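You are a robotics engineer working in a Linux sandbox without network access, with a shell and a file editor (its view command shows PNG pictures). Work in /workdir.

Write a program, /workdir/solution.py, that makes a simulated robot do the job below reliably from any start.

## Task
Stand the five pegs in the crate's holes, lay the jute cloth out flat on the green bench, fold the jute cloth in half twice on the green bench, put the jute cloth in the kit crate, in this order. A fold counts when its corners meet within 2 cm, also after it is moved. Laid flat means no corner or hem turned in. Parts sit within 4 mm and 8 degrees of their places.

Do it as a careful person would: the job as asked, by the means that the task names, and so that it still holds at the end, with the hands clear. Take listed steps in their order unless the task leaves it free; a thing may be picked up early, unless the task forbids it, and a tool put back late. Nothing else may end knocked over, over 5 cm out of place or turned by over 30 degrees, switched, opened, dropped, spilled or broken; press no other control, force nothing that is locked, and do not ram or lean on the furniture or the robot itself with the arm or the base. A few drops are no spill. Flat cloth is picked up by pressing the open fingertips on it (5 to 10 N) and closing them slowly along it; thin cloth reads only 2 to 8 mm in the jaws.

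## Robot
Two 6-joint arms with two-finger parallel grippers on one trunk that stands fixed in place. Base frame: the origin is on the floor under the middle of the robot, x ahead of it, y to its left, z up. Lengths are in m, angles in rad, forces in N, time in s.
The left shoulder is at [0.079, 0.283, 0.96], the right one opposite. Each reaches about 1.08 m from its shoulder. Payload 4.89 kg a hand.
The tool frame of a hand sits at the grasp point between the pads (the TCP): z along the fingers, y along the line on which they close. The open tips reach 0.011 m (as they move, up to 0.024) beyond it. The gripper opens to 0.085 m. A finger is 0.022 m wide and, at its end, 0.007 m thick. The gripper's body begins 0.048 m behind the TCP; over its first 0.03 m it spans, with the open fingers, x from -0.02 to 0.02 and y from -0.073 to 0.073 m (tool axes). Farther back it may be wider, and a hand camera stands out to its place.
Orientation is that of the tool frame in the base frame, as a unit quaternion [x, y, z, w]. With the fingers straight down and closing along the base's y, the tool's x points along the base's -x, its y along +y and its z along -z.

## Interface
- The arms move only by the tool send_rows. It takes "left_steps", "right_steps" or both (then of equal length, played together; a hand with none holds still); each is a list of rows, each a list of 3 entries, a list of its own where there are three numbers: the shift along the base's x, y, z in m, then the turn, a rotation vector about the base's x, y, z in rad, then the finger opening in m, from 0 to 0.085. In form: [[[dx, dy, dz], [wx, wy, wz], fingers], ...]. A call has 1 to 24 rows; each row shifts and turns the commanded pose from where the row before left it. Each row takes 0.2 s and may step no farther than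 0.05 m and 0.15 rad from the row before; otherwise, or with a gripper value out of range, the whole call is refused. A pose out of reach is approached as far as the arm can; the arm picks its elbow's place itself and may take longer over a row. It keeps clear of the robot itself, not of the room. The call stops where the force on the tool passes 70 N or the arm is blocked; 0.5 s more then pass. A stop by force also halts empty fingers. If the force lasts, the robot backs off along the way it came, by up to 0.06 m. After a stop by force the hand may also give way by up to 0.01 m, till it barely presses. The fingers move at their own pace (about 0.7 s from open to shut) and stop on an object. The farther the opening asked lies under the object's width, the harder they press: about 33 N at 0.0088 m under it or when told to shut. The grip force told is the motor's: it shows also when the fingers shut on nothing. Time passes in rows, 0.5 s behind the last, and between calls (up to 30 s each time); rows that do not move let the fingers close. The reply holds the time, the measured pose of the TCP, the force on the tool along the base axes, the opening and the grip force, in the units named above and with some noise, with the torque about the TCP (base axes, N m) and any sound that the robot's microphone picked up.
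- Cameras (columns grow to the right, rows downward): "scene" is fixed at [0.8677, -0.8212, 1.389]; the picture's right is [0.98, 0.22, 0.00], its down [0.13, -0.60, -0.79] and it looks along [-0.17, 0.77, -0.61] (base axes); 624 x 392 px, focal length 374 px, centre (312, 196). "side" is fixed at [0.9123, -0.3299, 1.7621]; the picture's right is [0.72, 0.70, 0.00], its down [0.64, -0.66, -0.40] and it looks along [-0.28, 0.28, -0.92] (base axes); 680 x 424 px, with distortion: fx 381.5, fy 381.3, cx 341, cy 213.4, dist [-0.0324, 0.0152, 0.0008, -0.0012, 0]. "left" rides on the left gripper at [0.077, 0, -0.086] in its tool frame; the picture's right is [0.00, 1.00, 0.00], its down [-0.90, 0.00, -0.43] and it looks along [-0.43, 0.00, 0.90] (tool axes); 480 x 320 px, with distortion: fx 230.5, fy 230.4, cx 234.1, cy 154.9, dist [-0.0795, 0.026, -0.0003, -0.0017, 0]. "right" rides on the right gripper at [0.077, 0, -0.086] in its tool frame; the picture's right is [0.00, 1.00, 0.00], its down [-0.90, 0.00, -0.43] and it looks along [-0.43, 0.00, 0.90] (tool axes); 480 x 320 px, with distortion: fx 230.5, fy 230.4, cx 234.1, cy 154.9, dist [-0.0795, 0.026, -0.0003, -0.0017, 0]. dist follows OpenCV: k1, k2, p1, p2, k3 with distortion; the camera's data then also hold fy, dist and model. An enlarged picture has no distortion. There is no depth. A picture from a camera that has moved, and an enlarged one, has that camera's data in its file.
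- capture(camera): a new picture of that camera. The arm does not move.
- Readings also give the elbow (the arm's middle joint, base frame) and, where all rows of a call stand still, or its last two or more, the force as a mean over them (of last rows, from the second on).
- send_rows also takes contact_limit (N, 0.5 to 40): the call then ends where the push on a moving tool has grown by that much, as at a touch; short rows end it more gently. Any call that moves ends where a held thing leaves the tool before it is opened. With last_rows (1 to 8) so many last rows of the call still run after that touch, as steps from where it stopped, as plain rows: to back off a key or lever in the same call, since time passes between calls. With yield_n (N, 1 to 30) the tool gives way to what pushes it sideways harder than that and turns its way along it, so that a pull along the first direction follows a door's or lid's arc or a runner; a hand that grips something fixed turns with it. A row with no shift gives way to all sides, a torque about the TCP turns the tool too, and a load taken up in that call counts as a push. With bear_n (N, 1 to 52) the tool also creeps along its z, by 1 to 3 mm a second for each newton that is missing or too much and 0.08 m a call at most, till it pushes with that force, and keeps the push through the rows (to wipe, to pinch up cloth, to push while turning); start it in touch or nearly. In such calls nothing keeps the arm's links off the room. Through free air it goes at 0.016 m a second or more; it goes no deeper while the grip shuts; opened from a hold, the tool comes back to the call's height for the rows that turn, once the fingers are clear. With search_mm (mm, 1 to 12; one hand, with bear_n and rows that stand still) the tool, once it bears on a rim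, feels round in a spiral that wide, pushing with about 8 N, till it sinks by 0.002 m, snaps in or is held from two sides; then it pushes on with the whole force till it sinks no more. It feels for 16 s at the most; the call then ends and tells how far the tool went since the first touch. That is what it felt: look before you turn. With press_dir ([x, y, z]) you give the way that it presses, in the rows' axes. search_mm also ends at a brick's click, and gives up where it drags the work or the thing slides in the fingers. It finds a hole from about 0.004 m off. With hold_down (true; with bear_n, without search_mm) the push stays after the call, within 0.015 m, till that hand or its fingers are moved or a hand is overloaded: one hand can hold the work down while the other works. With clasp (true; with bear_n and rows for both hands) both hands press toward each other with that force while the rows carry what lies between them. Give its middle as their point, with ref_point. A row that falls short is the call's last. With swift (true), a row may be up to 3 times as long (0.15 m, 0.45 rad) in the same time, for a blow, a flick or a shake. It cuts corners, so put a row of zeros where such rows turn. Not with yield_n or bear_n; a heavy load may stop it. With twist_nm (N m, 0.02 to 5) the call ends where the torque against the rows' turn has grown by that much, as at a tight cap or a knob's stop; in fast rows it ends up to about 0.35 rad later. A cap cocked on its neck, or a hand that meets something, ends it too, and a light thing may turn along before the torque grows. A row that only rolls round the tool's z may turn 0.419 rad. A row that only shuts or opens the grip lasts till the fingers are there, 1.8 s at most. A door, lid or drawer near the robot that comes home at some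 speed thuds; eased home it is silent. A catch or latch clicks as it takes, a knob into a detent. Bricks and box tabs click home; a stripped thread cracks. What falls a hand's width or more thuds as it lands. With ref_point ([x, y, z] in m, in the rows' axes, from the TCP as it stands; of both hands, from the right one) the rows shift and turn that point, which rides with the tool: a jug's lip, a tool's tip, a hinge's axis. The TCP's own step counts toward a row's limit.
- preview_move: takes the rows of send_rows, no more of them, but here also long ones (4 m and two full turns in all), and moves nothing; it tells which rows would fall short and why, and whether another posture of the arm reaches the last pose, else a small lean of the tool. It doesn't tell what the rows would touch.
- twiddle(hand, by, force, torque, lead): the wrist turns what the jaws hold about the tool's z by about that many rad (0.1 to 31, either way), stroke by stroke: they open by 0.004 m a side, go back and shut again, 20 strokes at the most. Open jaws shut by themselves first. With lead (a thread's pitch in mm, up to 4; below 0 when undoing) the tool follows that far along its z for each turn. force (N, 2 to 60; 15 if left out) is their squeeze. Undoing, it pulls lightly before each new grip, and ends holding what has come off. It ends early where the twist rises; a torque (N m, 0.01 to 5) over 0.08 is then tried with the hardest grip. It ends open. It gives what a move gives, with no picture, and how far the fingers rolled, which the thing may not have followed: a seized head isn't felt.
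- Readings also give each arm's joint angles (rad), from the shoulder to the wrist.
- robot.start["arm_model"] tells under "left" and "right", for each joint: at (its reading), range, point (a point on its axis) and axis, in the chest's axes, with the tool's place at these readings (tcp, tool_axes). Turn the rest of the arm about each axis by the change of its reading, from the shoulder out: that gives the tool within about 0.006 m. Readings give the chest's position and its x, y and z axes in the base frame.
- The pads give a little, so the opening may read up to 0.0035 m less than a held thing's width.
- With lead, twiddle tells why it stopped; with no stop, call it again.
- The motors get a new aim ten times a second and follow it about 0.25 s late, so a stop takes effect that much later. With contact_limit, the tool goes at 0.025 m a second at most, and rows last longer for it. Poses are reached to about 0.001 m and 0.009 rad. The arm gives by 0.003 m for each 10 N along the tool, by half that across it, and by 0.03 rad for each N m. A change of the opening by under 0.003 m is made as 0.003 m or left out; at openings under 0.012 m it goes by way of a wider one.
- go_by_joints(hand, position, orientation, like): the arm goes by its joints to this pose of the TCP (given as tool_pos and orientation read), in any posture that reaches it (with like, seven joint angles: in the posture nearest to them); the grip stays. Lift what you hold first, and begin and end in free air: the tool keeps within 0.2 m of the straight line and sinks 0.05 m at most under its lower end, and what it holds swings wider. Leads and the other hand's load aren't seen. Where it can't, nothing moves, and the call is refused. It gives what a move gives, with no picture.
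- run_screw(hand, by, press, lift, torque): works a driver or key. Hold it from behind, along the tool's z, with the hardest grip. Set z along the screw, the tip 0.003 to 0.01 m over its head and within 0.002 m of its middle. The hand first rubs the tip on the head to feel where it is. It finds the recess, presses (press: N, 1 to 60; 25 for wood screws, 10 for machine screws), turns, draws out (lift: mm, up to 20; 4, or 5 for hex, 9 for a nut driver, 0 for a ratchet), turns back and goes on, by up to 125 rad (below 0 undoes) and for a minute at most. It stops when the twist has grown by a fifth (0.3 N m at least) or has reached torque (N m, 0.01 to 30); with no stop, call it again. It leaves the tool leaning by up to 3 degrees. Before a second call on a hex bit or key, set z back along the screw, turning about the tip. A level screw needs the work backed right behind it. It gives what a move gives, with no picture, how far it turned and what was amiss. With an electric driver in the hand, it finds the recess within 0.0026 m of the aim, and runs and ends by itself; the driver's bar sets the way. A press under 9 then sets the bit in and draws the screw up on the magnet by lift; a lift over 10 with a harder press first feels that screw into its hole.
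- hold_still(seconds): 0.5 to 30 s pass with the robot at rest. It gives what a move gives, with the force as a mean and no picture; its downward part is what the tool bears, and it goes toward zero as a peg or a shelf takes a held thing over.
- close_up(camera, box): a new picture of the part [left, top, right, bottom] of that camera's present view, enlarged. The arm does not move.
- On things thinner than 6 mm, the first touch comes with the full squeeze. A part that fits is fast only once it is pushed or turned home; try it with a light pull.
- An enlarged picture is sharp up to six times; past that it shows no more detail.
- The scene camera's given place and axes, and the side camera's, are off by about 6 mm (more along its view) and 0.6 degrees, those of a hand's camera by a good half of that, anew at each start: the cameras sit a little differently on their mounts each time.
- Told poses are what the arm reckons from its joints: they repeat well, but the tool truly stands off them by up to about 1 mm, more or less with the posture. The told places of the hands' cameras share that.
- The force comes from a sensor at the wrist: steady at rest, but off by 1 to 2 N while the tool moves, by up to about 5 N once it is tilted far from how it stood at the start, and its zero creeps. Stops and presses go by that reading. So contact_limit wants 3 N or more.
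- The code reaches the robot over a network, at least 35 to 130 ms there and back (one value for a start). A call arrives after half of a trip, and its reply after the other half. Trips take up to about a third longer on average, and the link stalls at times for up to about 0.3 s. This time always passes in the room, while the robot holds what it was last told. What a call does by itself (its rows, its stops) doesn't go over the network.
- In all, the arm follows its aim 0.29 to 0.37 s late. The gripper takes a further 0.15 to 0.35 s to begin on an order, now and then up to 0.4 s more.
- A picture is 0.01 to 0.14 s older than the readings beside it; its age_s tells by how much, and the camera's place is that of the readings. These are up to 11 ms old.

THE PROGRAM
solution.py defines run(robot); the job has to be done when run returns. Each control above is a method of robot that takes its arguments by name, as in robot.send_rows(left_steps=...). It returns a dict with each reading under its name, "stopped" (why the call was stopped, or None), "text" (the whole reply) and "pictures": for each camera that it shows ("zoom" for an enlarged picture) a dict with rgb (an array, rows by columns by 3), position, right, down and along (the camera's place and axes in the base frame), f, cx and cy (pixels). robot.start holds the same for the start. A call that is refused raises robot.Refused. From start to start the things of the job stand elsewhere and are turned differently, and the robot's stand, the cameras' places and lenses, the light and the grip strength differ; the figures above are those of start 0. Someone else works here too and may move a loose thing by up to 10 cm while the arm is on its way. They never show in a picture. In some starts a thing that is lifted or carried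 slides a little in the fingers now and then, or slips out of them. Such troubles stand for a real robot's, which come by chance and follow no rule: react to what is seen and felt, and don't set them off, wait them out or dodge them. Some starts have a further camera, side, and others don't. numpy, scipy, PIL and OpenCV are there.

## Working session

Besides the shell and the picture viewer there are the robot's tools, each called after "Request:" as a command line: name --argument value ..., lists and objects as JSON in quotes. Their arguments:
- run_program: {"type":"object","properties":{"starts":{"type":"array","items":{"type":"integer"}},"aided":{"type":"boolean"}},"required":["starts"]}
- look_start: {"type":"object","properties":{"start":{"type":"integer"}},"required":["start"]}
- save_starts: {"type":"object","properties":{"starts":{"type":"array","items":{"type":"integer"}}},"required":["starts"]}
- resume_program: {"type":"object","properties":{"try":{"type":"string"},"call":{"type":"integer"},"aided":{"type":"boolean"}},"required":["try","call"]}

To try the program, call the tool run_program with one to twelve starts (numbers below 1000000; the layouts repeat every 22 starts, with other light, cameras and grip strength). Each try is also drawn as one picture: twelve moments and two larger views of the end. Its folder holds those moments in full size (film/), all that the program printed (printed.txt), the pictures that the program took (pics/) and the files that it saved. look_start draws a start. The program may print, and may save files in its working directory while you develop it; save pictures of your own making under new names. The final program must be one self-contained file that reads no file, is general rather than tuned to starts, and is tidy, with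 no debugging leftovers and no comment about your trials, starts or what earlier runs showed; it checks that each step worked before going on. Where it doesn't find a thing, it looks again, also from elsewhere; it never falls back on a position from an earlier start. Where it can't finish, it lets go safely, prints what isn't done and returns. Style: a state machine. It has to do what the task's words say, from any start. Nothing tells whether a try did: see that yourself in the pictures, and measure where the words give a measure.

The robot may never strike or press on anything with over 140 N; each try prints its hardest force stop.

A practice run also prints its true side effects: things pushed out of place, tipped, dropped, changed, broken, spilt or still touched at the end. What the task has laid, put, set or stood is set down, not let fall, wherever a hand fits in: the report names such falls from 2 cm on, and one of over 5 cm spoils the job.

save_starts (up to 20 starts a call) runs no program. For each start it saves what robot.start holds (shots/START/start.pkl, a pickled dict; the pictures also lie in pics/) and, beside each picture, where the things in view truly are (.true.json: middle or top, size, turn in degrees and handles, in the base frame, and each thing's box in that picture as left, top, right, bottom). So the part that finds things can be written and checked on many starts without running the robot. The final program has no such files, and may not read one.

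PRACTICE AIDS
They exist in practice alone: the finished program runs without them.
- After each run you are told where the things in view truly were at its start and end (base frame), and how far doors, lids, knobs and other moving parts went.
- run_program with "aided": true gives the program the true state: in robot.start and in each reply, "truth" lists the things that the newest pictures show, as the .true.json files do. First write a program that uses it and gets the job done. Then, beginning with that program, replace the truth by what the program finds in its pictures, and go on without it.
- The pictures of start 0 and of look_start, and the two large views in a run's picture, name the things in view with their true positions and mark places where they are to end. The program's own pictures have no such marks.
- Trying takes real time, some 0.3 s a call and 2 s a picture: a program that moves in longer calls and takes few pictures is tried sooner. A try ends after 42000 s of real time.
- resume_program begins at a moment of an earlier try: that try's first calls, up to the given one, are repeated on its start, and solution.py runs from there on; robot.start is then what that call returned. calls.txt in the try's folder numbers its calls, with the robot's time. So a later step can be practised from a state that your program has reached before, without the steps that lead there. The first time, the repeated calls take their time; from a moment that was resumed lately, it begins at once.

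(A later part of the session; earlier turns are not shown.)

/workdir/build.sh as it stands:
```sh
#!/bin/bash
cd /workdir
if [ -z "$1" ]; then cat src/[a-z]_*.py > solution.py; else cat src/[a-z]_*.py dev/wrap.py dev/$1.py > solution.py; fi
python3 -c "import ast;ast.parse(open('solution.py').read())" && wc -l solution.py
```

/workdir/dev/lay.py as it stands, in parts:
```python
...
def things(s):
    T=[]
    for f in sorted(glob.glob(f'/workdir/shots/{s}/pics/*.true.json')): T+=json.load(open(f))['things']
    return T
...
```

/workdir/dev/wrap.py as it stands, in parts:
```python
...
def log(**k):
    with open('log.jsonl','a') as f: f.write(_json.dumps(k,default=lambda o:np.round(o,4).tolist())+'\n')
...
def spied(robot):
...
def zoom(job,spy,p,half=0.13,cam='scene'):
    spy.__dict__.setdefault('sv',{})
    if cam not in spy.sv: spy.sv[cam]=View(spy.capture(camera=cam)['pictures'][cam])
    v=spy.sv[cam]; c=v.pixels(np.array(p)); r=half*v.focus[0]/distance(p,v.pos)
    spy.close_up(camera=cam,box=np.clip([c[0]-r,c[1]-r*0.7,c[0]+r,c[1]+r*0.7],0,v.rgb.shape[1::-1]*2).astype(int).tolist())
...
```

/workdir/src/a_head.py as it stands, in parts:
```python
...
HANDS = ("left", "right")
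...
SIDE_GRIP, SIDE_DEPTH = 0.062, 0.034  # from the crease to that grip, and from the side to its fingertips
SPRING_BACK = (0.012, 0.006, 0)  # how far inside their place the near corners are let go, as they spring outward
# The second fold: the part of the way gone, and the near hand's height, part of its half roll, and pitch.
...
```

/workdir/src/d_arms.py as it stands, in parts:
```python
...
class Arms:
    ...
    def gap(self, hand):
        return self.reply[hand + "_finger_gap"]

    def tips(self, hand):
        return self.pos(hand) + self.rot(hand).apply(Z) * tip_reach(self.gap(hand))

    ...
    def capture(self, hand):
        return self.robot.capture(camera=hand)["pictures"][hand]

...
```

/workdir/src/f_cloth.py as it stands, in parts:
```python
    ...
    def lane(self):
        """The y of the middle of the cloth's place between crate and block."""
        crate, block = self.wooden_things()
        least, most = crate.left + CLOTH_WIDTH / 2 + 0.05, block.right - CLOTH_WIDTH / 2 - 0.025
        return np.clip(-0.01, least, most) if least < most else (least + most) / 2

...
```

Request:
resume_program --try "101_start293" --call 206 --aided true

```text
start 293: the program ran to its end; ended at 386 s after 41 calls; force stops 0; side effects: none; picture: runs/103_start293/film.png
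truly, at the start (base frame, m): ground peg middle [0.733, 0.233, 0.798], turned -69.0 degrees; ground peg middle [0.75, 0.291, 0.798], turned -69.0 degrees; ground peg middle [0.801, 0.259, 0.798], turned -69.0 degrees; ground peg middle [0.818, 0.316, 0.798], turned -69.0 degrees; ground peg middle [0.868, 0.284, 0.798], turned -69.0 degrees; jute cloth middle [0.833, -0.041, 0.744], its own corners [[0.707, 0.133, 0.741], [0.672, -0.209, 0.742], [0.713, -0.113, 0.742], [0.837, 0.03, 0.744]], 55% lying open; green bench top [0.86, -0.01, 0.74], turned -90.0 degrees; kit crate top [0.839, -0.37, 0.745], turned -90.0 degrees; kit crate middle [0.82, -0.37, 0.76], turned -90.0 degrees; peg block middle [0.793, 0.284, 0.757], turned -69.0 degrees
truly, at the end (base frame, m): ground peg middle [0.672, -0.466, 0.798], turned 131.0 degrees; ground peg middle [0.674, -0.321, 0.798], turned 122.0 degrees; ground peg middle [0.674, -0.417, 0.798], turned 124.0 degrees; ground peg middle [0.674, -0.275, 0.798], turned 119.0 degrees; ground peg middle [0.674, -0.371, 0.798], turned 127.0 degrees; jute cloth middle [0.67, -0.112, 0.746], its own corners [[0.565, -0.186, 0.745], [0.564, -0.187, 0.733], [0.564, -0.188, 0.737], [0.566, -0.178, 0.742]], 25% lying open; green bench top [0.86, -0.01, 0.74], turned -90.0 degrees; kit crate top [0.835, -0.371, 0.745], turned -90.0 degrees; peg block middle [0.793, 0.284, 0.757], turned -69.0 degrees; kit crate middle [0.816, -0.37, 0.76], turned -90.0 degrees
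[np.int64(1), np.int64(2), np.int64(3), np.int64(0)]
start 21 +0-1+5 32 +4+353-1 43 -1+3-4 4tip -98+348-211 g85.3
1 21 +0-1+5 32 +4+353-1 43 -1+3-4 4tip -98+348-211 g85.3
2 21 +0-1+5 32 +3+353+8 43 -2+3-1 4tip -29+11-19 g60.4
3 21 -1-1+5 32 +0+352+15 43 -1+3+0 4tip -20+9+9 g2.7
4 21 -1-1+4 32 +26+299+110 43 +0+4+4 4tip -22+6+7 g2.4
5 21 -1-1+4 32 +26+299+110 43 +0+4+4 4tip -22+6+8 g2.4
6 21 -1-1+4 32 +2+326+71 43 +0+5+1 4tip -21+9+9 g2.4
7 21 -1-1+4 32 +2+327+71 43 +0+4+2 4tip -21+9+10 g2.4
8.0 21 -1+0+4 32 +1+266+109 43 +1+4+4 4tip -21+6+10 g2.4
8.1 21 -1-1+4 32 +4+182+142 43 +0+1+6 4tip -23+0+11 g2.4
8.2 21 -1-1+4 32 +8+108+107 43 +0-5+6 4tip -22-8+9 g2.4
8.3 21 -1-1+4 32 +9+61+57 43 +1-9+3 4tip -21-12+7 g2.4
8.4 21 -1-1+4 32 +11+35+30 43 +1-9+1 4tip -21-12+6 g2.4
8.5 21 +0-1+3 32 +12+15+25 43 +1-10+1 4tip -20-13+8 g2.4
9.0 21 -1+0+4 32 +12+14+25 43 +1-9+1 4tip -20-12+8 g2.4
10.0 21 -1+0+4 32 +12+14+25 43 +1-9+1 4tip -20-12+8 g2.4
10.1 21 -1+0+4 32 +12+14+25 43 +1-9+1 4tip -20-12+8 g2.4
11.0 21 +0-1+9 32 +12+16+22 43 +0-9+3 4tip -22-10+13 g14.4
11.1 21 +0-1+4 32 +2+10+5 43 -1-8+3 4tip +7-15-21 g14.4
11.2 21 +0-1+4 32 +2+10+5 43 -1-8+3 4tip +17-16-129 g14.4
12.0 21 +0-1+4 32 +2+10+5 43 -1-8+3 4tip +17-16-129 g14.4
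12.1 21 +0-1+4 32 +2+10+5 43 -1-8+3 4tip +17-15-129 g14.4
```

```bash
cd /workdir && cat > dev/r_tr.py <<'EOF'
import sys as _sys
def run(robot):
    job,spy=spied(robot); A=job.arms
    follow=A.follow
    def fol(*a,**k):
        try: return follow(*a,**k)
        finally:
            c=spy.things('jute cloth')
            if c and job.done:
                f=_sys._getframe(1); names=[]
                while f:
                    if f.f_code.co_name not in('g','run','move','fol','follow','<module>'): names.append(f.f_code.co_name)
                    if f.f_code.co_name=='run': break
                    f=f.f_back
                log(tag='tr',t=spy.clock,n=spy.n,where='/'.join(names[::-1]),C=c[0]['own_corners'],tips=[A.tips(h) for h in HANDS],gaps=[A.gap(h) for h in HANDS])
    A.follow=fol
    rc=job.read_crate
    def read_crate():
        r=rc()
        if job.done: spy.capture(camera='scene')
        return r
    job.read_crate=read_crate
    def after(name,where,half):
        f=getattr(job,name)
        def g(*a,**k):
            try: return f(*a,**k)
            finally: zoom(job,spy,where(),half)
        g.__name__=name; setattr(job,name,g)
    after('fold_twice',lambda:(job.front+0.1,job.lane()-0.1,job.top),0.15)
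    after('check_crate',lambda:job.crate.floor,0.15)
    job.run()
EOF
./build.sh r_tr
```

```text
1308 solution.py
```

Request:
run_program --starts '[302,303,304,305,306,307,308,309,310,311,312,313]' --aided true

```text
start 302: the program ran to its end; ended at 428 s after 247 calls; force stops 0; side effects: none; picture: runs/104_start302/film.png
truly, at the start (base frame, m): ground peg middle [0.802, 0.238, 0.798], turned -88.0 degrees; ground peg middle [0.836, 0.287, 0.798], turned -88.0 degrees; ground peg middle [0.874, 0.241, 0.798], turned -88.0 degrees; ground peg middle [0.908, 0.29, 0.798], turned -88.0 degrees; ground peg middle [0.946, 0.244, 0.798], turned -88.0 degrees; jute cloth middle [0.839, -0.001, 0.743], its own corners [[0.734, 0.187, 0.741], [0.658, -0.149, 0.742], [0.712, -0.057, 0.742], [0.854, 0.068, 0.743]], 56% lying open; green bench top [0.86, -0.01, 0.74], turned -90.0 degrees; kit crate top [0.839, -0.37, 0.745], turned -90.0 degrees; kit crate middle [0.82, -0.37, 0.76], turned -90.0 degrees
truly, at the end (base frame, m): ground peg middle [0.675, -0.466, 0.798], turned 106.0 degrees; ground peg middle [0.674, -0.322, 0.798], turned 103.0 degrees; ground peg middle [0.675, -0.419, 0.798], turned 105.0 degrees; ground peg middle [0.674, -0.274, 0.798], turned 103.0 degrees; ground peg middle [0.674, -0.37, 0.798], turned 105.0 degrees; jute cloth middle [0.841, -0.376, 0.75], its own corners [[0.739, -0.462, 0.754], [0.74, -0.463, 0.746], [0.74, -0.463, 0.748], [0.739, -0.461, 0.749]], 26% lying open; green bench top [0.86, -0.01, 0.74], turned -90.0 degrees; kit crate top [0.837, -0.37, 0.745], turned -90.0 degrees; kit crate middle [0.818, -0.37, 0.76], turned -90.0 degrees; peg block middle [0.875, 0.268, 0.757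], turned -88.0 degrees

start 303: the program ran to its end; ended at 411 s after 246 calls; force stops 0; side effects: none; picture: runs/104_start303/film.png
truly, at the start (base frame, m): ground peg middle [0.707, 0.3, 0.798], turned -76.0 degrees; ground peg middle [0.73, 0.355, 0.798], turned -76.0 degrees; ground peg middle [0.776, 0.317, 0.798], turned -76.0 degrees; ground peg middle [0.8, 0.373, 0.798], turned -76.0 degrees; ground peg middle [0.846, 0.335, 0.798], turned -76.0 degrees; jute cloth middle [0.798, 0.032, 0.743], its own corners [[0.654, 0.192, 0.741], [0.655, -0.152, 0.742], [0.686, -0.051, 0.742], [0.797, 0.102, 0.743]], 55% lying open; green bench top [0.86, 0.04, 0.74], turned -90.0 degrees; kit crate top [0.839, -0.32, 0.745], turned -90.0 degrees; peg block middle [0.771, 0.344, 0.757], turned -76.0 degrees; kit crate middle [0.82, -0.32, 0.76], turned -90.0 degrees
truly, at the end (base frame, m): ground peg middle [0.673, -0.417, 0.798], turned 115.0 degrees; ground peg middle [0.671, -0.273, 0.798], turned 108.0 degrees; ground peg middle [0.671, -0.369, 0.798], turned 110.0 degrees; ground peg middle [0.672, -0.227, 0.798], turned 107.0 degrees; ground peg middle [0.671, -0.321, 0.798], turned 110.0 degrees; jute cloth middle [0.826, -0.313, 0.75], its own corners [[0.739, -0.413, 0.752], [0.729, -0.408, 0.746], [0.73, -0.408, 0.748], [0.74, -0.413, 0.748]], 26% lying open; green bench top [0.86, 0.04, 0.74], turned -90.0 degrees; kit crate top [0.834, -0.321, 0.745], turned -90.0 degrees; kit crate middle [0.814, -0.321, 0.76], turned -90.0 degrees; peg block middle [0.771, 0.344, 0.757], turned -76.0 degrees

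start 304: the program ran to its end; ended at 424 s after 246 calls; force stops 0; side effects: none; picture: runs/104_start304/film.png
truly, at the start (base frame, m): ground peg middle [0.823, 0.242, 0.798], turned -76.0 degrees; ground peg middle [0.846, 0.297, 0.798], turned -76.0 degrees; ground peg middle [0.893, 0.259, 0.798], turned -76.0 degrees; ground peg middle [0.916, 0.314, 0.798], turned -76.0 degrees; ground peg middle [0.963, 0.276, 0.798], turned -76.0 degrees; jute cloth middle [0.827, 0.007, 0.744], its own corners [[0.655, 0.137, 0.741], [0.723, -0.2, 0.742], [0.734, -0.096, 0.742], [0.808, 0.076, 0.743]], 55% lying open; green bench top [0.86, -0.01, 0.74], turned -90.0 degrees; kit crate top [0.839, -0.37, 0.745], turned -90.0 degrees; kit crate middle [0.82, -0.37, 0.76], turned -90.0 degrees; peg block middle [0.888, 0.285, 0.757], turned -76.0 degrees
truly, at the end (base frame, m): ground peg middle [0.673, -0.466, 0.798], turned 117.0 degrees; ground peg middle [0.673, -0.37, 0.798], turned 110.0 degrees; ground peg middle [0.673, -0.417, 0.798], turned 115.0 degrees; ground peg middle [0.673, -0.274, 0.798], turned 110.0 degrees; ground peg middle [0.675, -0.322, 0.798], turned 111.0 degrees; jute cloth middle [0.831, -0.364, 0.75], its own corners [[0.738, -0.463, 0.751], [0.734, -0.457, 0.746], [0.737, -0.456, 0.748], [0.735, -0.454, 0.751]], 26% lying open; green bench top [0.86, -0.01, 0.74], turned -90.0 degrees; kit crate top [0.836, -0.369, 0.745], turned -90.0 degrees; kit crate middle [0.816, -0.369, 0.76], turned -90.0 degrees; peg block middle [0.888, 0.285, 0.757], turned -76.0 degrees

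start 305: the program ran to its end; ended at 413 s after 246 calls; force stops 0; side effects: none; picture: runs/104_start305/film.png
truly, at the start (base frame, m): ground peg middle [0.79, 0.254, 0.798], turned -107.0 degrees; ground peg middle [0.839, 0.29, 0.798], turned -107.0 degrees; ground peg middle [0.859, 0.233, 0.798], turned -107.0 degrees; ground peg middle [0.908, 0.268, 0.798], turned -107.0 degrees; ground peg middle [0.928, 0.212, 0.798], turned -107.0 degrees; jute cloth middle [0.829, 0.016, 0.744], its own corners [[0.701, 0.188, 0.741], [0.671, -0.155, 0.742], [0.71, -0.058, 0.742], [0.833, 0.085, 0.743]], 55% lying open; green bench top [0.86, -0.01, 0.74], turned -90.0 degrees; kit crate top [0.839, -0.37, 0.745], turned -90.0 degrees; kit crate middle [0.82, -0.37, 0.76], turned -90.0 degrees; peg block middle [0.868, 0.258, 0.757], turned -107.0 degrees
truly, at the end (base frame, m): ground peg middle [0.673, -0.369, 0.798], turned 85.0 degrees; ground peg middle [0.673, -0.274, 0.798], turned 81.0 degrees; ground peg middle [0.673, -0.466, 0.798], turned 85.0 degrees; ground peg middle [0.673, -0.322, 0.798], turned 81.0 degrees; ground peg middle [0.673, -0.418, 0.798], turned 76.0 degrees; jute cloth middle [0.836, -0.368, 0.75], its own corners [[0.734, -0.456, 0.752], [0.732, -0.449, 0.746], [0.733, -0.447, 0.748], [0.732, -0.449, 0.749]], 25% lying open; green bench top [0.86, -0.01, 0.74], turned -90.0 degrees; kit crate top [0.836, -0.37, 0.745], turned -90.0 degrees; kit crate middle [0.817, -0.37, 0.76], turned -90.0 degrees; peg block middle [0.868, 0.258, 0.757], turned -107.0 degrees

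start 306: the program ran to its end; ended at 419 s after 246 calls; force stops 0; side effects: none; picture: runs/104_start306/film.png
truly, at the start (base frame, m): ground peg middle [0.648, 0.292, 0.798], turned -87.0 degrees; ground peg middle [0.681, 0.341, 0.798], turned -87.0 degrees; ground peg middle [0.719, 0.295, 0.798], turned -87.0 degrees; ground peg middle [0.753, 0.344, 0.798], turned -87.0 degrees; ground peg middle [0.791, 0.298, 0.798], turned -87.0 degrees; jute cloth middle [0.81, -0.019, 0.744], its own corners [[0.655, 0.131, 0.741], [0.682, -0.213, 0.742], [0.706, -0.11, 0.742], [0.804, 0.05, 0.743]], 55% lying open; green bench top [0.86, -0.01, 0.74], turned -90.0 degrees; kit crate top [0.839, -0.37, 0.745], turned -90.0 degrees; peg block middle [0.72, 0.321, 0.757], turned -87.0 degrees; kit crate middle [0.82, -0.37, 0.76], turned -90.0 degrees
truly, at the end (base frame, m): ground peg middle [0.675, -0.37, 0.798], turned 106.0 degrees; ground peg middle [0.675, -0.274, 0.798], turned 101.0 degrees; ground peg middle [0.677, -0.418, 0.798], turned 104.0 degrees; ground peg middle [0.675, -0.322, 0.798], turned 99.0 degrees; ground peg middle [0.675, -0.466, 0.798], turned 103.0 degrees; jute cloth middle [0.838, -0.365, 0.75], its own corners [[0.739, -0.459, 0.753], [0.737, -0.449, 0.746], [0.737, -0.448, 0.748], [0.737, -0.452, 0.749]], 26% lying open; green bench top [0.86, -0.01, 0.74], turned -90.0 degrees; kit crate top [0.838, -0.37, 0.745], turned -90.0 degrees; kit crate middle [0.819, -0.37, 0.76], turned -90.0 degrees; peg block middle [0.72, 0.321, 0.757], turned -87.0 degrees

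start 307: the program ran to its end; ended at 421 s after 246 calls; force stops 0; side effects: none; picture: runs/104_start307/film.png
truly, at the start (base frame, m): ground peg middle [0.624, 0.374, 0.798], turned -95.0 degrees; ground peg middle [0.663, 0.419, 0.798], turned -95.0 degrees; ground peg middle [0.695, 0.368, 0.798], turned -95.0 degrees; ground peg middle [0.735, 0.413, 0.798], turned -95.0 degrees; ground peg middle [0.767, 0.362, 0.798], turned -95.0 degrees; jute cloth middle [0.831, 0.135, 0.744], its own corners [[0.669, 0.278, 0.741], [0.71, -0.063, 0.742], [0.73, 0.039, 0.742], [0.821, 0.203, 0.743]], 55% lying open; green bench top [0.86, 0.09, 0.74], turned -90.0 degrees; kit crate top [0.839, -0.27, 0.745], turned -90.0 degrees; peg block middle [0.699, 0.395, 0.757], turned -95.0 degrees; kit crate middle [0.82, -0.27, 0.76], turned -90.0 degrees
truly, at the end (base frame, m): ground peg middle [0.675, -0.221, 0.798], turned 90.0 degrees; ground peg middle [0.676, -0.173, 0.798], turned 85.0 degrees; ground peg middle [0.675, -0.317, 0.798], turned 90.0 degrees; ground peg middle [0.675, -0.269, 0.798], turned 86.0 degrees; ground peg middle [0.675, -0.365, 0.798], turned 90.0 degrees; jute cloth middle [0.831, -0.266, 0.75], its own corners [[0.74, -0.361, 0.752], [0.737, -0.363, 0.746], [0.738, -0.361, 0.748], [0.737, -0.359, 0.749]], 26% lying open; green bench top [0.86, 0.09, 0.74], turned -90.0 degrees; kit crate top [0.838, -0.27, 0.745], turned -90.0 degrees; kit crate middle [0.818, -0.27, 0.76], turned -90.0 degrees; peg block middle [0.699, 0.395, 0.757], turned -95.0 degrees

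start 308: the program ran to its end; ended at 411 s after 246 calls; force stops 0; side effects: none; picture: runs/104_start308/film.png
truly, at the start (base frame, m): ground peg middle [0.67, 0.26, 0.798], turned -82.0 degrees; ground peg middle [0.699, 0.313, 0.798], turned -82.0 degrees; ground peg middle [0.741, 0.27, 0.798], turned -82.0 degrees; ground peg middle [0.77, 0.323, 0.798], turned -82.0 degrees; ground peg middle [0.812, 0.28, 0.798], turned -82.0 degrees; jute cloth middle [0.791, -0.028, 0.743], its own corners [[0.688, 0.161, 0.741], [0.61, -0.175, 0.742], [0.663, -0.083, 0.742], [0.806, 0.04, 0.743]], 56% lying open; green bench top [0.86, -0.01, 0.74], turned -90.0 degrees; kit crate top [0.839, -0.37, 0.745], turned -90.0 degrees; peg block middle [0.739, 0.297, 0.757], turned -82.0 degrees
truly, at the end (base frame, m): ground peg middle [0.676, -0.37, 0.798], turned 104.0 degrees; ground peg middle [0.676, -0.274, 0.798], turned 106.0 degrees; ground peg middle [0.677, -0.466, 0.798], turned 109.0 degrees; ground peg middle [0.676, -0.322, 0.798], turned 105.0 degrees; ground peg middle [0.678, -0.419, 0.798], turned 105.0 degrees; jute cloth middle [0.84, -0.374, 0.75], its own corners [[0.738, -0.458, 0.753], [0.738, -0.46, 0.746], [0.737, -0.459, 0.747], [0.736, -0.453, 0.749]], 25% lying open; green bench top [0.86, -0.01, 0.74], turned -90.0 degrees; kit crate top [0.839, -0.37, 0.745], turned -90.0 degrees; kit crate middle [0.82, -0.37, 0.76], turned -90.0 degrees; peg block middle [0.739, 0.297, 0.757], turned -82.0 degrees

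start 309: the program ran to its end; ended at 460 s after 258 calls; force stops 0; side effects: none; picture: runs/104_start309/film.png
truly, at the start (base frame, m): ground peg middle [0.729, 0.13, 0.798], turned -68.0 degrees; ground peg middle [0.744, 0.188, 0.798], turned -68.0 degrees; ground peg middle [0.796, 0.157, 0.798], turned -68.0 degrees; ground peg middle [0.811, 0.215, 0.798], turned -68.0 degrees; ground peg middle [0.863, 0.184, 0.798], turned -68.0 degrees; jute cloth middle [0.834, -0.111, 0.743], its own corners [[0.655, 0.008, 0.741], [0.742, -0.325, 0.742], [0.747, -0.22, 0.742], [0.814, -0.041, 0.744]], 56% lying open; green bench top [0.91, -0.11, 0.74], turned -90.0 degrees; kit crate top [0.889, -0.47, 0.745], turned -90.0 degrees; peg block middle [0.787, 0.182, 0.757], turned -68.0 degrees
truly, at the end (base frame, m): ground peg middle [0.726, -0.567, 0.798], turned 135.0 degrees; ground peg middle [0.726, -0.421, 0.798], turned 132.0 degrees; ground peg middle [0.725, -0.518, 0.798], turned 133.0 degrees; ground peg middle [0.726, -0.374, 0.798], turned 129.0 degrees; ground peg middle [0.725, -0.47, 0.798], turned 130.0 degrees; jute cloth middle [0.878, -0.464, 0.75], its own corners [[0.791, -0.564, 0.752], [0.78, -0.558, 0.746], [0.779, -0.554, 0.748], [0.792, -0.56, 0.748]], 26% lying open; green bench top [0.91, -0.11, 0.74], turned -90.0 degrees; kit crate top [0.888, -0.47, 0.745], turned -90.0 degrees; kit crate middle [0.869, -0.47, 0.76], turned -90.0 degrees; peg block middle [0.787, 0.182, 0.757], turned -68.0 degrees

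start 310: the program ran to its end; ended at 432 s after 246 calls; force stops 0; side effects: none; picture: runs/104_start310/film.png
truly, at the start (base frame, m): ground peg middle [0.718, 0.284, 0.798], turned -72.0 degrees; ground peg middle [0.737, 0.34, 0.798], turned -72.0 degrees; ground peg middle [0.786, 0.306, 0.798], turned -72.0 degrees; ground peg middle [0.806, 0.363, 0.798], turned -72.0 degrees; ground peg middle [0.855, 0.328, 0.798], turned -72.0 degrees; jute cloth middle [0.778, -0.016, 0.744], its own corners [[0.634, 0.144, 0.741], [0.635, -0.2, 0.742], [0.666, -0.099, 0.742], [0.775, 0.054, 0.743]], 55% lying open; green bench top [0.86, -0.01, 0.74], turned -90.0 degrees; kit crate top [0.839, -0.37, 0.745], turned -90.0 degrees; kit crate middle [0.82, -0.37, 0.76], turned -90.0 degrees; peg block middle [0.779, 0.332, 0.757], turned -72.0 degrees
truly, at the end (base frame, m): ground peg middle [0.676, -0.466, 0.798], turned 121.0 degrees; ground peg middle [0.673, -0.323, 0.798], turned 114.0 degrees; ground peg middle [0.675, -0.418, 0.798], turned 114.0 degrees; ground peg middle [0.675, -0.275, 0.798], turned 104.0 degrees; ground peg middle [0.673, -0.37, 0.798], turned 111.0 degrees; jute cloth middle [0.829, -0.365, 0.749], its own corners [[0.737, -0.464, 0.753], [0.729, -0.455, 0.746], [0.73, -0.451, 0.748], [0.737, -0.459, 0.747]], 26% lying open; green bench top [0.86, -0.01, 0.74], turned -90.0 degrees; kit crate top [0.836, -0.37, 0.745], turned -90.0 degrees; kit crate middle [0.817, -0.37, 0.76], turned -90.0 degrees; peg block middle [0.779, 0.332, 0.757], turned -72.0 degrees

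start 311: the program ran to its end; ended at 409 s after 246 calls; force stops 0; side effects: none; picture: runs/104_start311/film.png
truly, at the start (base frame, m): ground peg middle [0.691, 0.36, 0.798], turned -127.0 degrees; ground peg middle [0.749, 0.376, 0.798], turned -127.0 degrees; ground peg middle [0.749, 0.316, 0.798], turned -127.0 degrees; ground peg middle [0.806, 0.333, 0.798], turned -127.0 degrees; ground peg middle [0.806, 0.273, 0.798], turned -127.0 degrees; jute cloth middle [0.867, -0.004, 0.744], its own corners [[0.724, 0.157, 0.741], [0.723, -0.187, 0.742], [0.755, -0.087, 0.742], [0.865, 0.066, 0.743]], 56% lying open; green bench top [0.86, -0.01, 0.74], turned -90.0 degrees; kit crate top [0.839, -0.37, 0.745], turned -90.0 degrees; kit crate middle [0.82, -0.37, 0.76], turned -90.0 degrees
truly, at the end (base frame, m): ground peg middle [0.673, -0.323, 0.798], turned 59.0 degrees; ground peg middle [0.675, -0.275, 0.798], turned 57.0 degrees; ground peg middle [0.673, -0.418, 0.798], turned 62.0 degrees; ground peg middle [0.675, -0.369, 0.798], turned 60.0 degrees; ground peg middle [0.675, -0.467, 0.798], turned 65.0 degrees; jute cloth middle [0.832, -0.367, 0.75], its own corners [[0.737, -0.464, 0.752], [0.738, -0.461, 0.746], [0.739, -0.461, 0.748], [0.738, -0.457, 0.749]], 26% lying open; green bench top [0.86, -0.01, 0.74], turned -90.0 degrees; kit crate top [0.836, -0.37, 0.745], turned -90.0 degrees; kit crate middle [0.817, -0.37, 0.76], turned -90.0 degrees; peg block middle [0.766, 0.336, 0.757], turned -127.0 degrees

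start 312: the program ran to its end; ended at 452 s after 277 calls; force stops 0; side effects: none; picture: runs/104_start312/film.png
truly, at the start (base frame, m): ground peg middle [0.696, 0.211, 0.798], turned -74.0 degrees; ground peg middle [0.718, 0.267, 0.798], turned -74.0 degrees; ground peg middle [0.765, 0.231, 0.798], turned -74.0 degrees; ground peg middle [0.787, 0.287, 0.798], turned -74.0 degrees; ground peg middle [0.835, 0.25, 0.798], turned -74.0 degrees; jute cloth middle [0.855, 0.004, 0.743], its own corners [[0.744, 0.189, 0.741], [0.679, -0.149, 0.742], [0.729, -0.056, 0.742], [0.867, 0.072, 0.744]], 56% lying open; green bench top [0.86, -0.01, 0.74], turned -90.0 degrees; kit crate top [0.839, -0.37, 0.745], turned -90.0 degrees; kit crate middle [0.82, -0.37, 0.76], turned -90.0 degrees; peg block middle [0.759, 0.257, 0.757], turned -74.0 degrees
truly, at the end (base frame, m): ground peg middle [0.674, -0.418, 0.798], turned 126.0 degrees; ground peg middle [0.673, -0.322, 0.798], turned 119.0 degrees; ground peg middle [0.674, -0.466, 0.798], turned 126.0 degrees; ground peg middle [0.676, -0.274, 0.798], turned 105.0 degrees; ground peg middle [0.674, -0.37, 0.798], turned 87.0 degrees; jute cloth middle [0.831, -0.369, 0.75], its own corners [[0.739, -0.465, 0.752], [0.729, -0.457, 0.746], [0.729, -0.457, 0.748], [0.739, -0.456, 0.749]], 26% lying open; green bench top [0.86, -0.01, 0.74], turned -90.0 degrees; kit crate top [0.837, -0.369, 0.745], turned -90.0 degrees; kit crate middle [0.817, -0.37, 0.76], turned -90.0 degrees; peg block middle [0.759, 0.256, 0.757], turned -74.0 degrees
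draw_peg: the left hand lost its hold
draw_peg: the left hand lost its hold

start 313: the program ran to its end; ended at 435 s after 247 calls; force stops 0; side effects: none; picture: runs/104_start313/film.png
truly, at the start (base frame, m): ground peg middle [0.826, 0.277, 0.798], turned -58.0 degrees; ground peg middle [0.83, 0.336, 0.798], turned -58.0 degrees; ground peg middle [0.887, 0.315, 0.798], turned -58.0 degrees; ground peg middle [0.891, 0.375, 0.798], turned -58.0 degrees; ground peg middle [0.947, 0.354, 0.798], turned -58.0 degrees; jute cloth middle [0.862, -0.003, 0.744], its own corners [[0.682, 0.116, 0.741], [0.769, -0.217, 0.742], [0.774, -0.111, 0.742], [0.843, 0.064, 0.743]], 56% lying open; green bench top [0.86, -0.01, 0.74], turned -90.0 degrees; kit crate top [0.839, -0.37, 0.745], turned -90.0 degrees; peg block middle [0.874, 0.338, 0.757], turned -58.0 degrees; kit crate middle [0.82, -0.37, 0.76], turned -90.0 degrees
truly, at the end (base frame, m): ground peg middle [0.675, -0.466, 0.798], turned 134.0 degrees; ground peg middle [0.676, -0.37, 0.798], turned 130.0 degrees; ground peg middle [0.675, -0.418, 0.798], turned 131.0 degrees; ground peg middle [0.674, -0.273, 0.798], turned 128.0 degrees; ground peg middle [0.675, -0.322, 0.798], turned 128.0 degrees; jute cloth middle [0.842, -0.372, 0.75], its own corners [[0.742, -0.459, 0.752], [0.739, -0.454, 0.746], [0.738, -0.453, 0.747], [0.738, -0.456, 0.749]], 26% lying open; green bench top [0.86, -0.01, 0.74], turned -90.0 degrees; kit crate top [0.838, -0.37, 0.745], turned -90.0 degrees; kit crate middle [0.819, -0.37, 0.76], turned -90.0 degrees; peg block middle [0.874, 0.338, 0.757], turned -58.0 degrees
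```

```bash
cd /workdir && cat > dev/tr.py <<'EOF'
import sys,json,glob,os,numpy as np
from itertools import combinations
from collections import OrderedDict
def load(a):
    out=OrderedDict()
    for d in sorted(sum([glob.glob(f'/workdir/runs/{x}*') for x in a],[])):
        E=[json.loads(l) for l in open(d+'/log.jsonl')]
        i=max([k for k,e in enumerate(E) if e.get('tag')=='judge_cloth' and e.get('next')=='fold_twice'],default=None)
        if i is None: continue
        H=np.array(E[i]['C']); left=np.argsort(-H[:,1]); L=left[:2]; R=left[2:]
        L=L[np.argsort(H[L,2])]; R=R[np.argsort(H[R,2])]; o=[R[0],R[1],L[1],L[0]]
        S=OrderedDict(half=H[o]*1000); cnt={}
        for e in E[i:]:
            if e.get('tag')=='tr':
                w=e['where']; cnt[w]=cnt.get(w,0)+1; S[f'{w}#{cnt[w]}']=np.array(e['C'])[o]*1000
                S[f'{w}#{cnt[w]}t']=np.array(e['tips'])*1000
        out[os.path.basename(d)]=S
    return out
if __name__=='__main__':
    R=load(sys.argv[1].split(',')); keys=[k for k in next(iter(R.values())) if not k.endswith('t')]
    f=lambda v:'%+3.0f%+3.0f'%tuple(v[:2]); last=None
    if len(sys.argv)==2:
      for k in keys:
        D=np.array([np.r_[(S[k][1]-S[k][0])[:2],(S[k][2]-S[k][1])[:2],(S[k][3]-S[k][2])[:2],(S[k][3]-S[k][0]),max(np.linalg.norm(a-b) for a,b in combinations(S[k],2))] for S in R.values() if k in S])
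        s=' '.join('%+.1f/%.1f'%(m,sd) for m,sd in zip(D.mean(0),D.std(0)))
        if s!=last: print(k[-26:].ljust(26),s)
        last=s
    else:
      for n,S in R.items(): print(n[-3:],' || '.join(' '.join(f(S[k][i+1]-S[k][i]) for i in range(3)) for k in sys.argv[2:] if k in S))
EOF
python3 dev/tr.py 104
```

```text
half                       -1.6/1.4 +0.8/1.1 +2.0/1.7 +352.8/1.1 -1.2/1.7 +1.6/1.3 -0.8/1.1 +355.2/0.4 +0.0/0.0 +355.4/0.5
twice/overhang_hem/slide#2 -2.3/1.2 +0.8/1.3 +3.1/1.4 +352.2/0.9 +1.3/2.0 +1.8/1.3 +2.1/1.8 +354.9/0.6 -3.9/0.5 +355.2/0.7
twice/overhang_hem/slide#3 -2.3/1.4 +0.8/1.4 +2.4/1.2 +352.6/1.1 +2.1/1.7 +1.6/1.3 +2.2/1.2 +354.9/0.6 -2.9/1.4 +355.2/0.7
fold_twice/take_overhang#1 -2.3/1.4 +0.8/1.4 +2.9/1.4 +352.4/1.3 -1.2/1.5 +2.0/1.4 -0.6/1.5 +355.2/0.6 +12.3/1.3 +355.6/0.5
fold_twice/take_overhang#2 -2.6/1.4 +0.6/1.3 -1.0/2.0 +351.4/1.2 -0.4/1.9 +1.9/1.4 -4.0/1.7 +353.9/0.9 +18.5/1.2 +354.7/0.9
fold_twice/take_side#1     -2.6/1.5 +0.8/1.2 +24.9/2.4 +297.2/1.1 +0.6/1.8 +3.2/1.1 +22.9/1.7 +301.2/0.7 +118.1/1.7 +324.4/1.1
fold_twice/take_side#2     -2.7/1.5 +0.8/1.2 +24.8/2.3 +297.5/1.1 +0.7/1.9 +3.2/1.1 +22.8/1.7 +301.4/0.6 +118.0/1.6 +324.5/0.9
fold_twice/take_side#3     -2.7/1.4 +0.5/1.2 +0.8/2.5 +324.9/1.1 +0.8/1.9 +3.3/1.2 -1.1/2.2 +328.8/0.7 +76.5/1.8 +337.6/0.9
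fold_twice/take_side#4     -2.7/1.4 +0.8/1.2 +0.7/2.5 +324.9/1.1 +0.8/1.9 +3.4/1.1 -1.2/2.0 +329.1/0.9 +76.7/1.5 +338.0/1.0
fold_twice#2               -2.5/1.5 +0.8/1.3 +8.2/3.3 +14.1/2.9 +1.6/1.8 -8.7/1.5 +7.2/2.0 +6.2/0.7 +31.0/2.3 +34.6/2.4
fold_twice#3               -2.2/1.5 +0.8/1.3 +8.2/3.1 +14.3/2.9 +1.6/1.6 -8.8/1.4 +7.6/2.0 +6.4/1.0 +30.6/2.4 +34.4/2.4
fold_twice#4               -2.2/1.5 +0.8/1.3 +8.2/3.1 +14.2/2.9 +1.4/1.8 -8.8/1.5 +7.4/2.1 +6.2/0.9 +30.3/2.5 +34.0/2.5
fold_twice#5               -2.5/1.1 +0.8/1.4 +1.1/3.6 +5.8/4.2 -1.9/2.2 -8.6/3.7 -3.3/3.4 -2.0/2.9 +11.0/3.5 +14.3/3.3
draw_onto_bench/slide#2    -1.8/1.3 +0.8/1.2 +1.5/4.2 +5.0/4.2 -0.3/1.7 -7.9/3.7 -0.7/3.5 -2.1/3.0 +5.8/2.0 +10.9/2.0
draw_onto_bench/slide#3    -1.7/1.4 +0.8/1.2 +1.5/4.1 +5.0/4.2 -0.8/1.6 -7.9/3.7 -0.9/3.2 -2.1/3.0 +5.8/2.0 +10.9/2.1
stow/slide#1               -1.7/1.4 +0.7/1.2 +1.4/4.1 +5.1/4.3 -0.4/1.8 -8.8/4.7 -0.7/3.3 -3.1/3.6 +6.8/2.0 +11.8/2.9
stow/slide#2               -2.7/1.6 +0.7/1.4 +2.4/4.2 +5.3/4.6 -1.1/1.9 -9.2/4.9 -1.3/3.7 -3.2/3.5 +13.6/2.7 +15.8/2.8
stow/slide#3               -2.2/1.3 +0.6/1.6 +0.9/4.2 +3.8/4.4 -1.3/1.7 -8.2/4.3 -2.7/3.6 -3.8/4.3 +11.7/3.3 +14.3/3.3
stow/take_overhang#1       -1.8/1.6 +0.3/1.4 +0.8/4.1 +3.2/4.5 -0.6/1.8 -7.8/3.9 -1.6/3.0 -4.3/4.1 +5.8/2.9 +11.3/2.1
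stow/take_overhang#2       -2.6/1.3 +0.5/1.1 +0.9/3.7 +1.6/4.6 -1.0/1.7 -7.8/4.0 -2.7/3.2 -5.8/4.7 +4.8/1.7 +11.2/2.7
stow#2                     +0.0/0.7 +0.5/1.3 +1.2/1.5 +1.5/4.7 +0.5/0.6 -7.8/4.0 +1.7/1.1 -5.8/4.7 +3.2/3.2 +10.9/2.9
stow#3                     +0.5/0.5 +0.4/1.3 +1.0/0.6 +1.5/4.7 +0.9/0.5 -7.8/4.1 +2.4/1.0 -5.8/5.0 +2.6/3.3 +11.0/2.9
stow#4                     +0.4/1.1 +1.3/1.4 +2.8/5.3 -0.9/4.2 +1.1/1.7 -4.9/2.9 +4.2/4.2 -4.5/4.0 +6.3/0.7 +10.8/3.1
```

```bash
cd /workdir && python3 dev/tr.py 104 'fold_twice#4' 'fold_twice#5' 'stow#3' 'stow#4'; python3 - <<'EOF'
import glob,cv2,numpy as np
fs=sorted(glob.glob('/workdir/runs/103*/pics/*zoom.png'))
res=[cv2.resize(cv2.imread(f),(450,315),interpolation=cv2.INTER_AREA) for f in fs]
while len(res)%3: res.append(np.zeros_like(res[0]))
cv2.imwrite('/workdir/pics/zr103.png',np.vstack([np.hstack(res[i:i+3]) for i in range(0,len(res),3)]))
EOF
```

```text
302  -1 -1  +8+16  +2 -9 ||  -2 +0  -1 +5  -6 -4 ||  +0 -1  +1 +4  +0 -3 ||  +0 +0  -1 +2  +0 -1
303  -2 +1 +12+12  +0 -7 ||  -2 +0  +4 +6  -1 -8 ||  +1 +0  +2 -3  +1 -1 ||  +1 +0 +10 -5  -1 +0
304  +0 -1  +5+18  +1-11 ||  -1 -1  -1+10  +0-11 ||  +1 -2  +0 +5  +1-12 ||  +3 +1  -2 +2  +3 -9
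305  -1 +1  +4+15  +1 -8 ||  -2 +2  -2 +8  +2-12 ||  +1 +1  +0 +2  +2-11 ||  +1 +2  -1 -2  +2 -7
306  -2 +0  +8+16  +3-10 ||  -2 -1  -1 +8  -1-14 ||  +1 -1  +1 -3  +1-12 ||  +0 +1  +0 -4  +2 -7
307  -2 +1  +6+15  +3 -9 ||  -2 +1  -1 +5  -2 -4 ||  +0 +1  +1 +4  +1 -4 ||  +1 +2  -1 +2  +3 -2
308  -3 +0  +5+16  +3 -8 ||  -4 +0  -2 +9  -1 -6 ||  +0 +1  +1 +9  +1 -8 ||  -1 +1  -1 +6  +2 -5
309  -3 +4 +14 +7  -3 -6 ||  -3 +4 +10 -4  -4 -6 ||  +1 +2  +2 -4  +1 -6 ||  -1 +4 +13 -6  -1 -4
310  -3 +2 +10+11  +0 -7 ||  -3 +1  +4 +6  -2-11 ||  +0 +2  +1 -6  +1 -6 ||  +1 +4  +7 -8  +0 -5
311  -1 +1  +5+16  +1-11 ||  -1 +0  -1 +7  -5 -7 ||  +0 +0  +1 +6  +0-10 ||  +1 +0  -1 +4  -1 -7
312  -2 +0 +11+16  +2-10 ||  -3 +1  +5+11  -3-15 ||  +1 +0  +1 +6  +1-15 ||  +0 +0 +10 +1  +0 -9
313  -6 +2 +10+12  +4 -9 ||  -5 +2  -1 -1  +0 -5 ||  +0 +2  +1 -2  +1 -5 ||  -1 +1  +0 -3  +4 -3
```

View /workdir/pics/zr103.png

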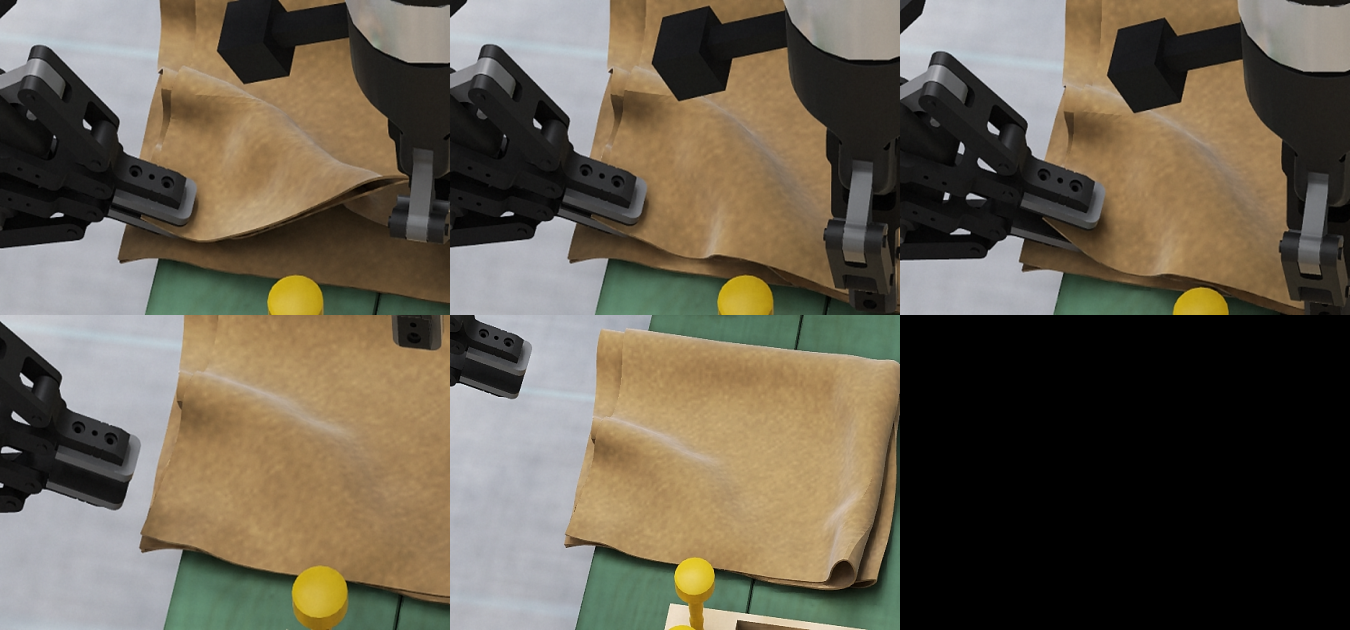

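```bash
cd /workdir && sed -i 's/^SPRING_BACK = (0.012, 0.006, 0)/SPRING_BACK = (0.009, 0.009, 0)/' src/a_head.py && grep -n ^SPRING src/a_head.py && ./build.sh r_tr
```

```text
48:SPRING_BACK = (0.009, 0.009, 0)  # how far inside their place the near corners are let go, as they spring outward
1308 solution.py
```

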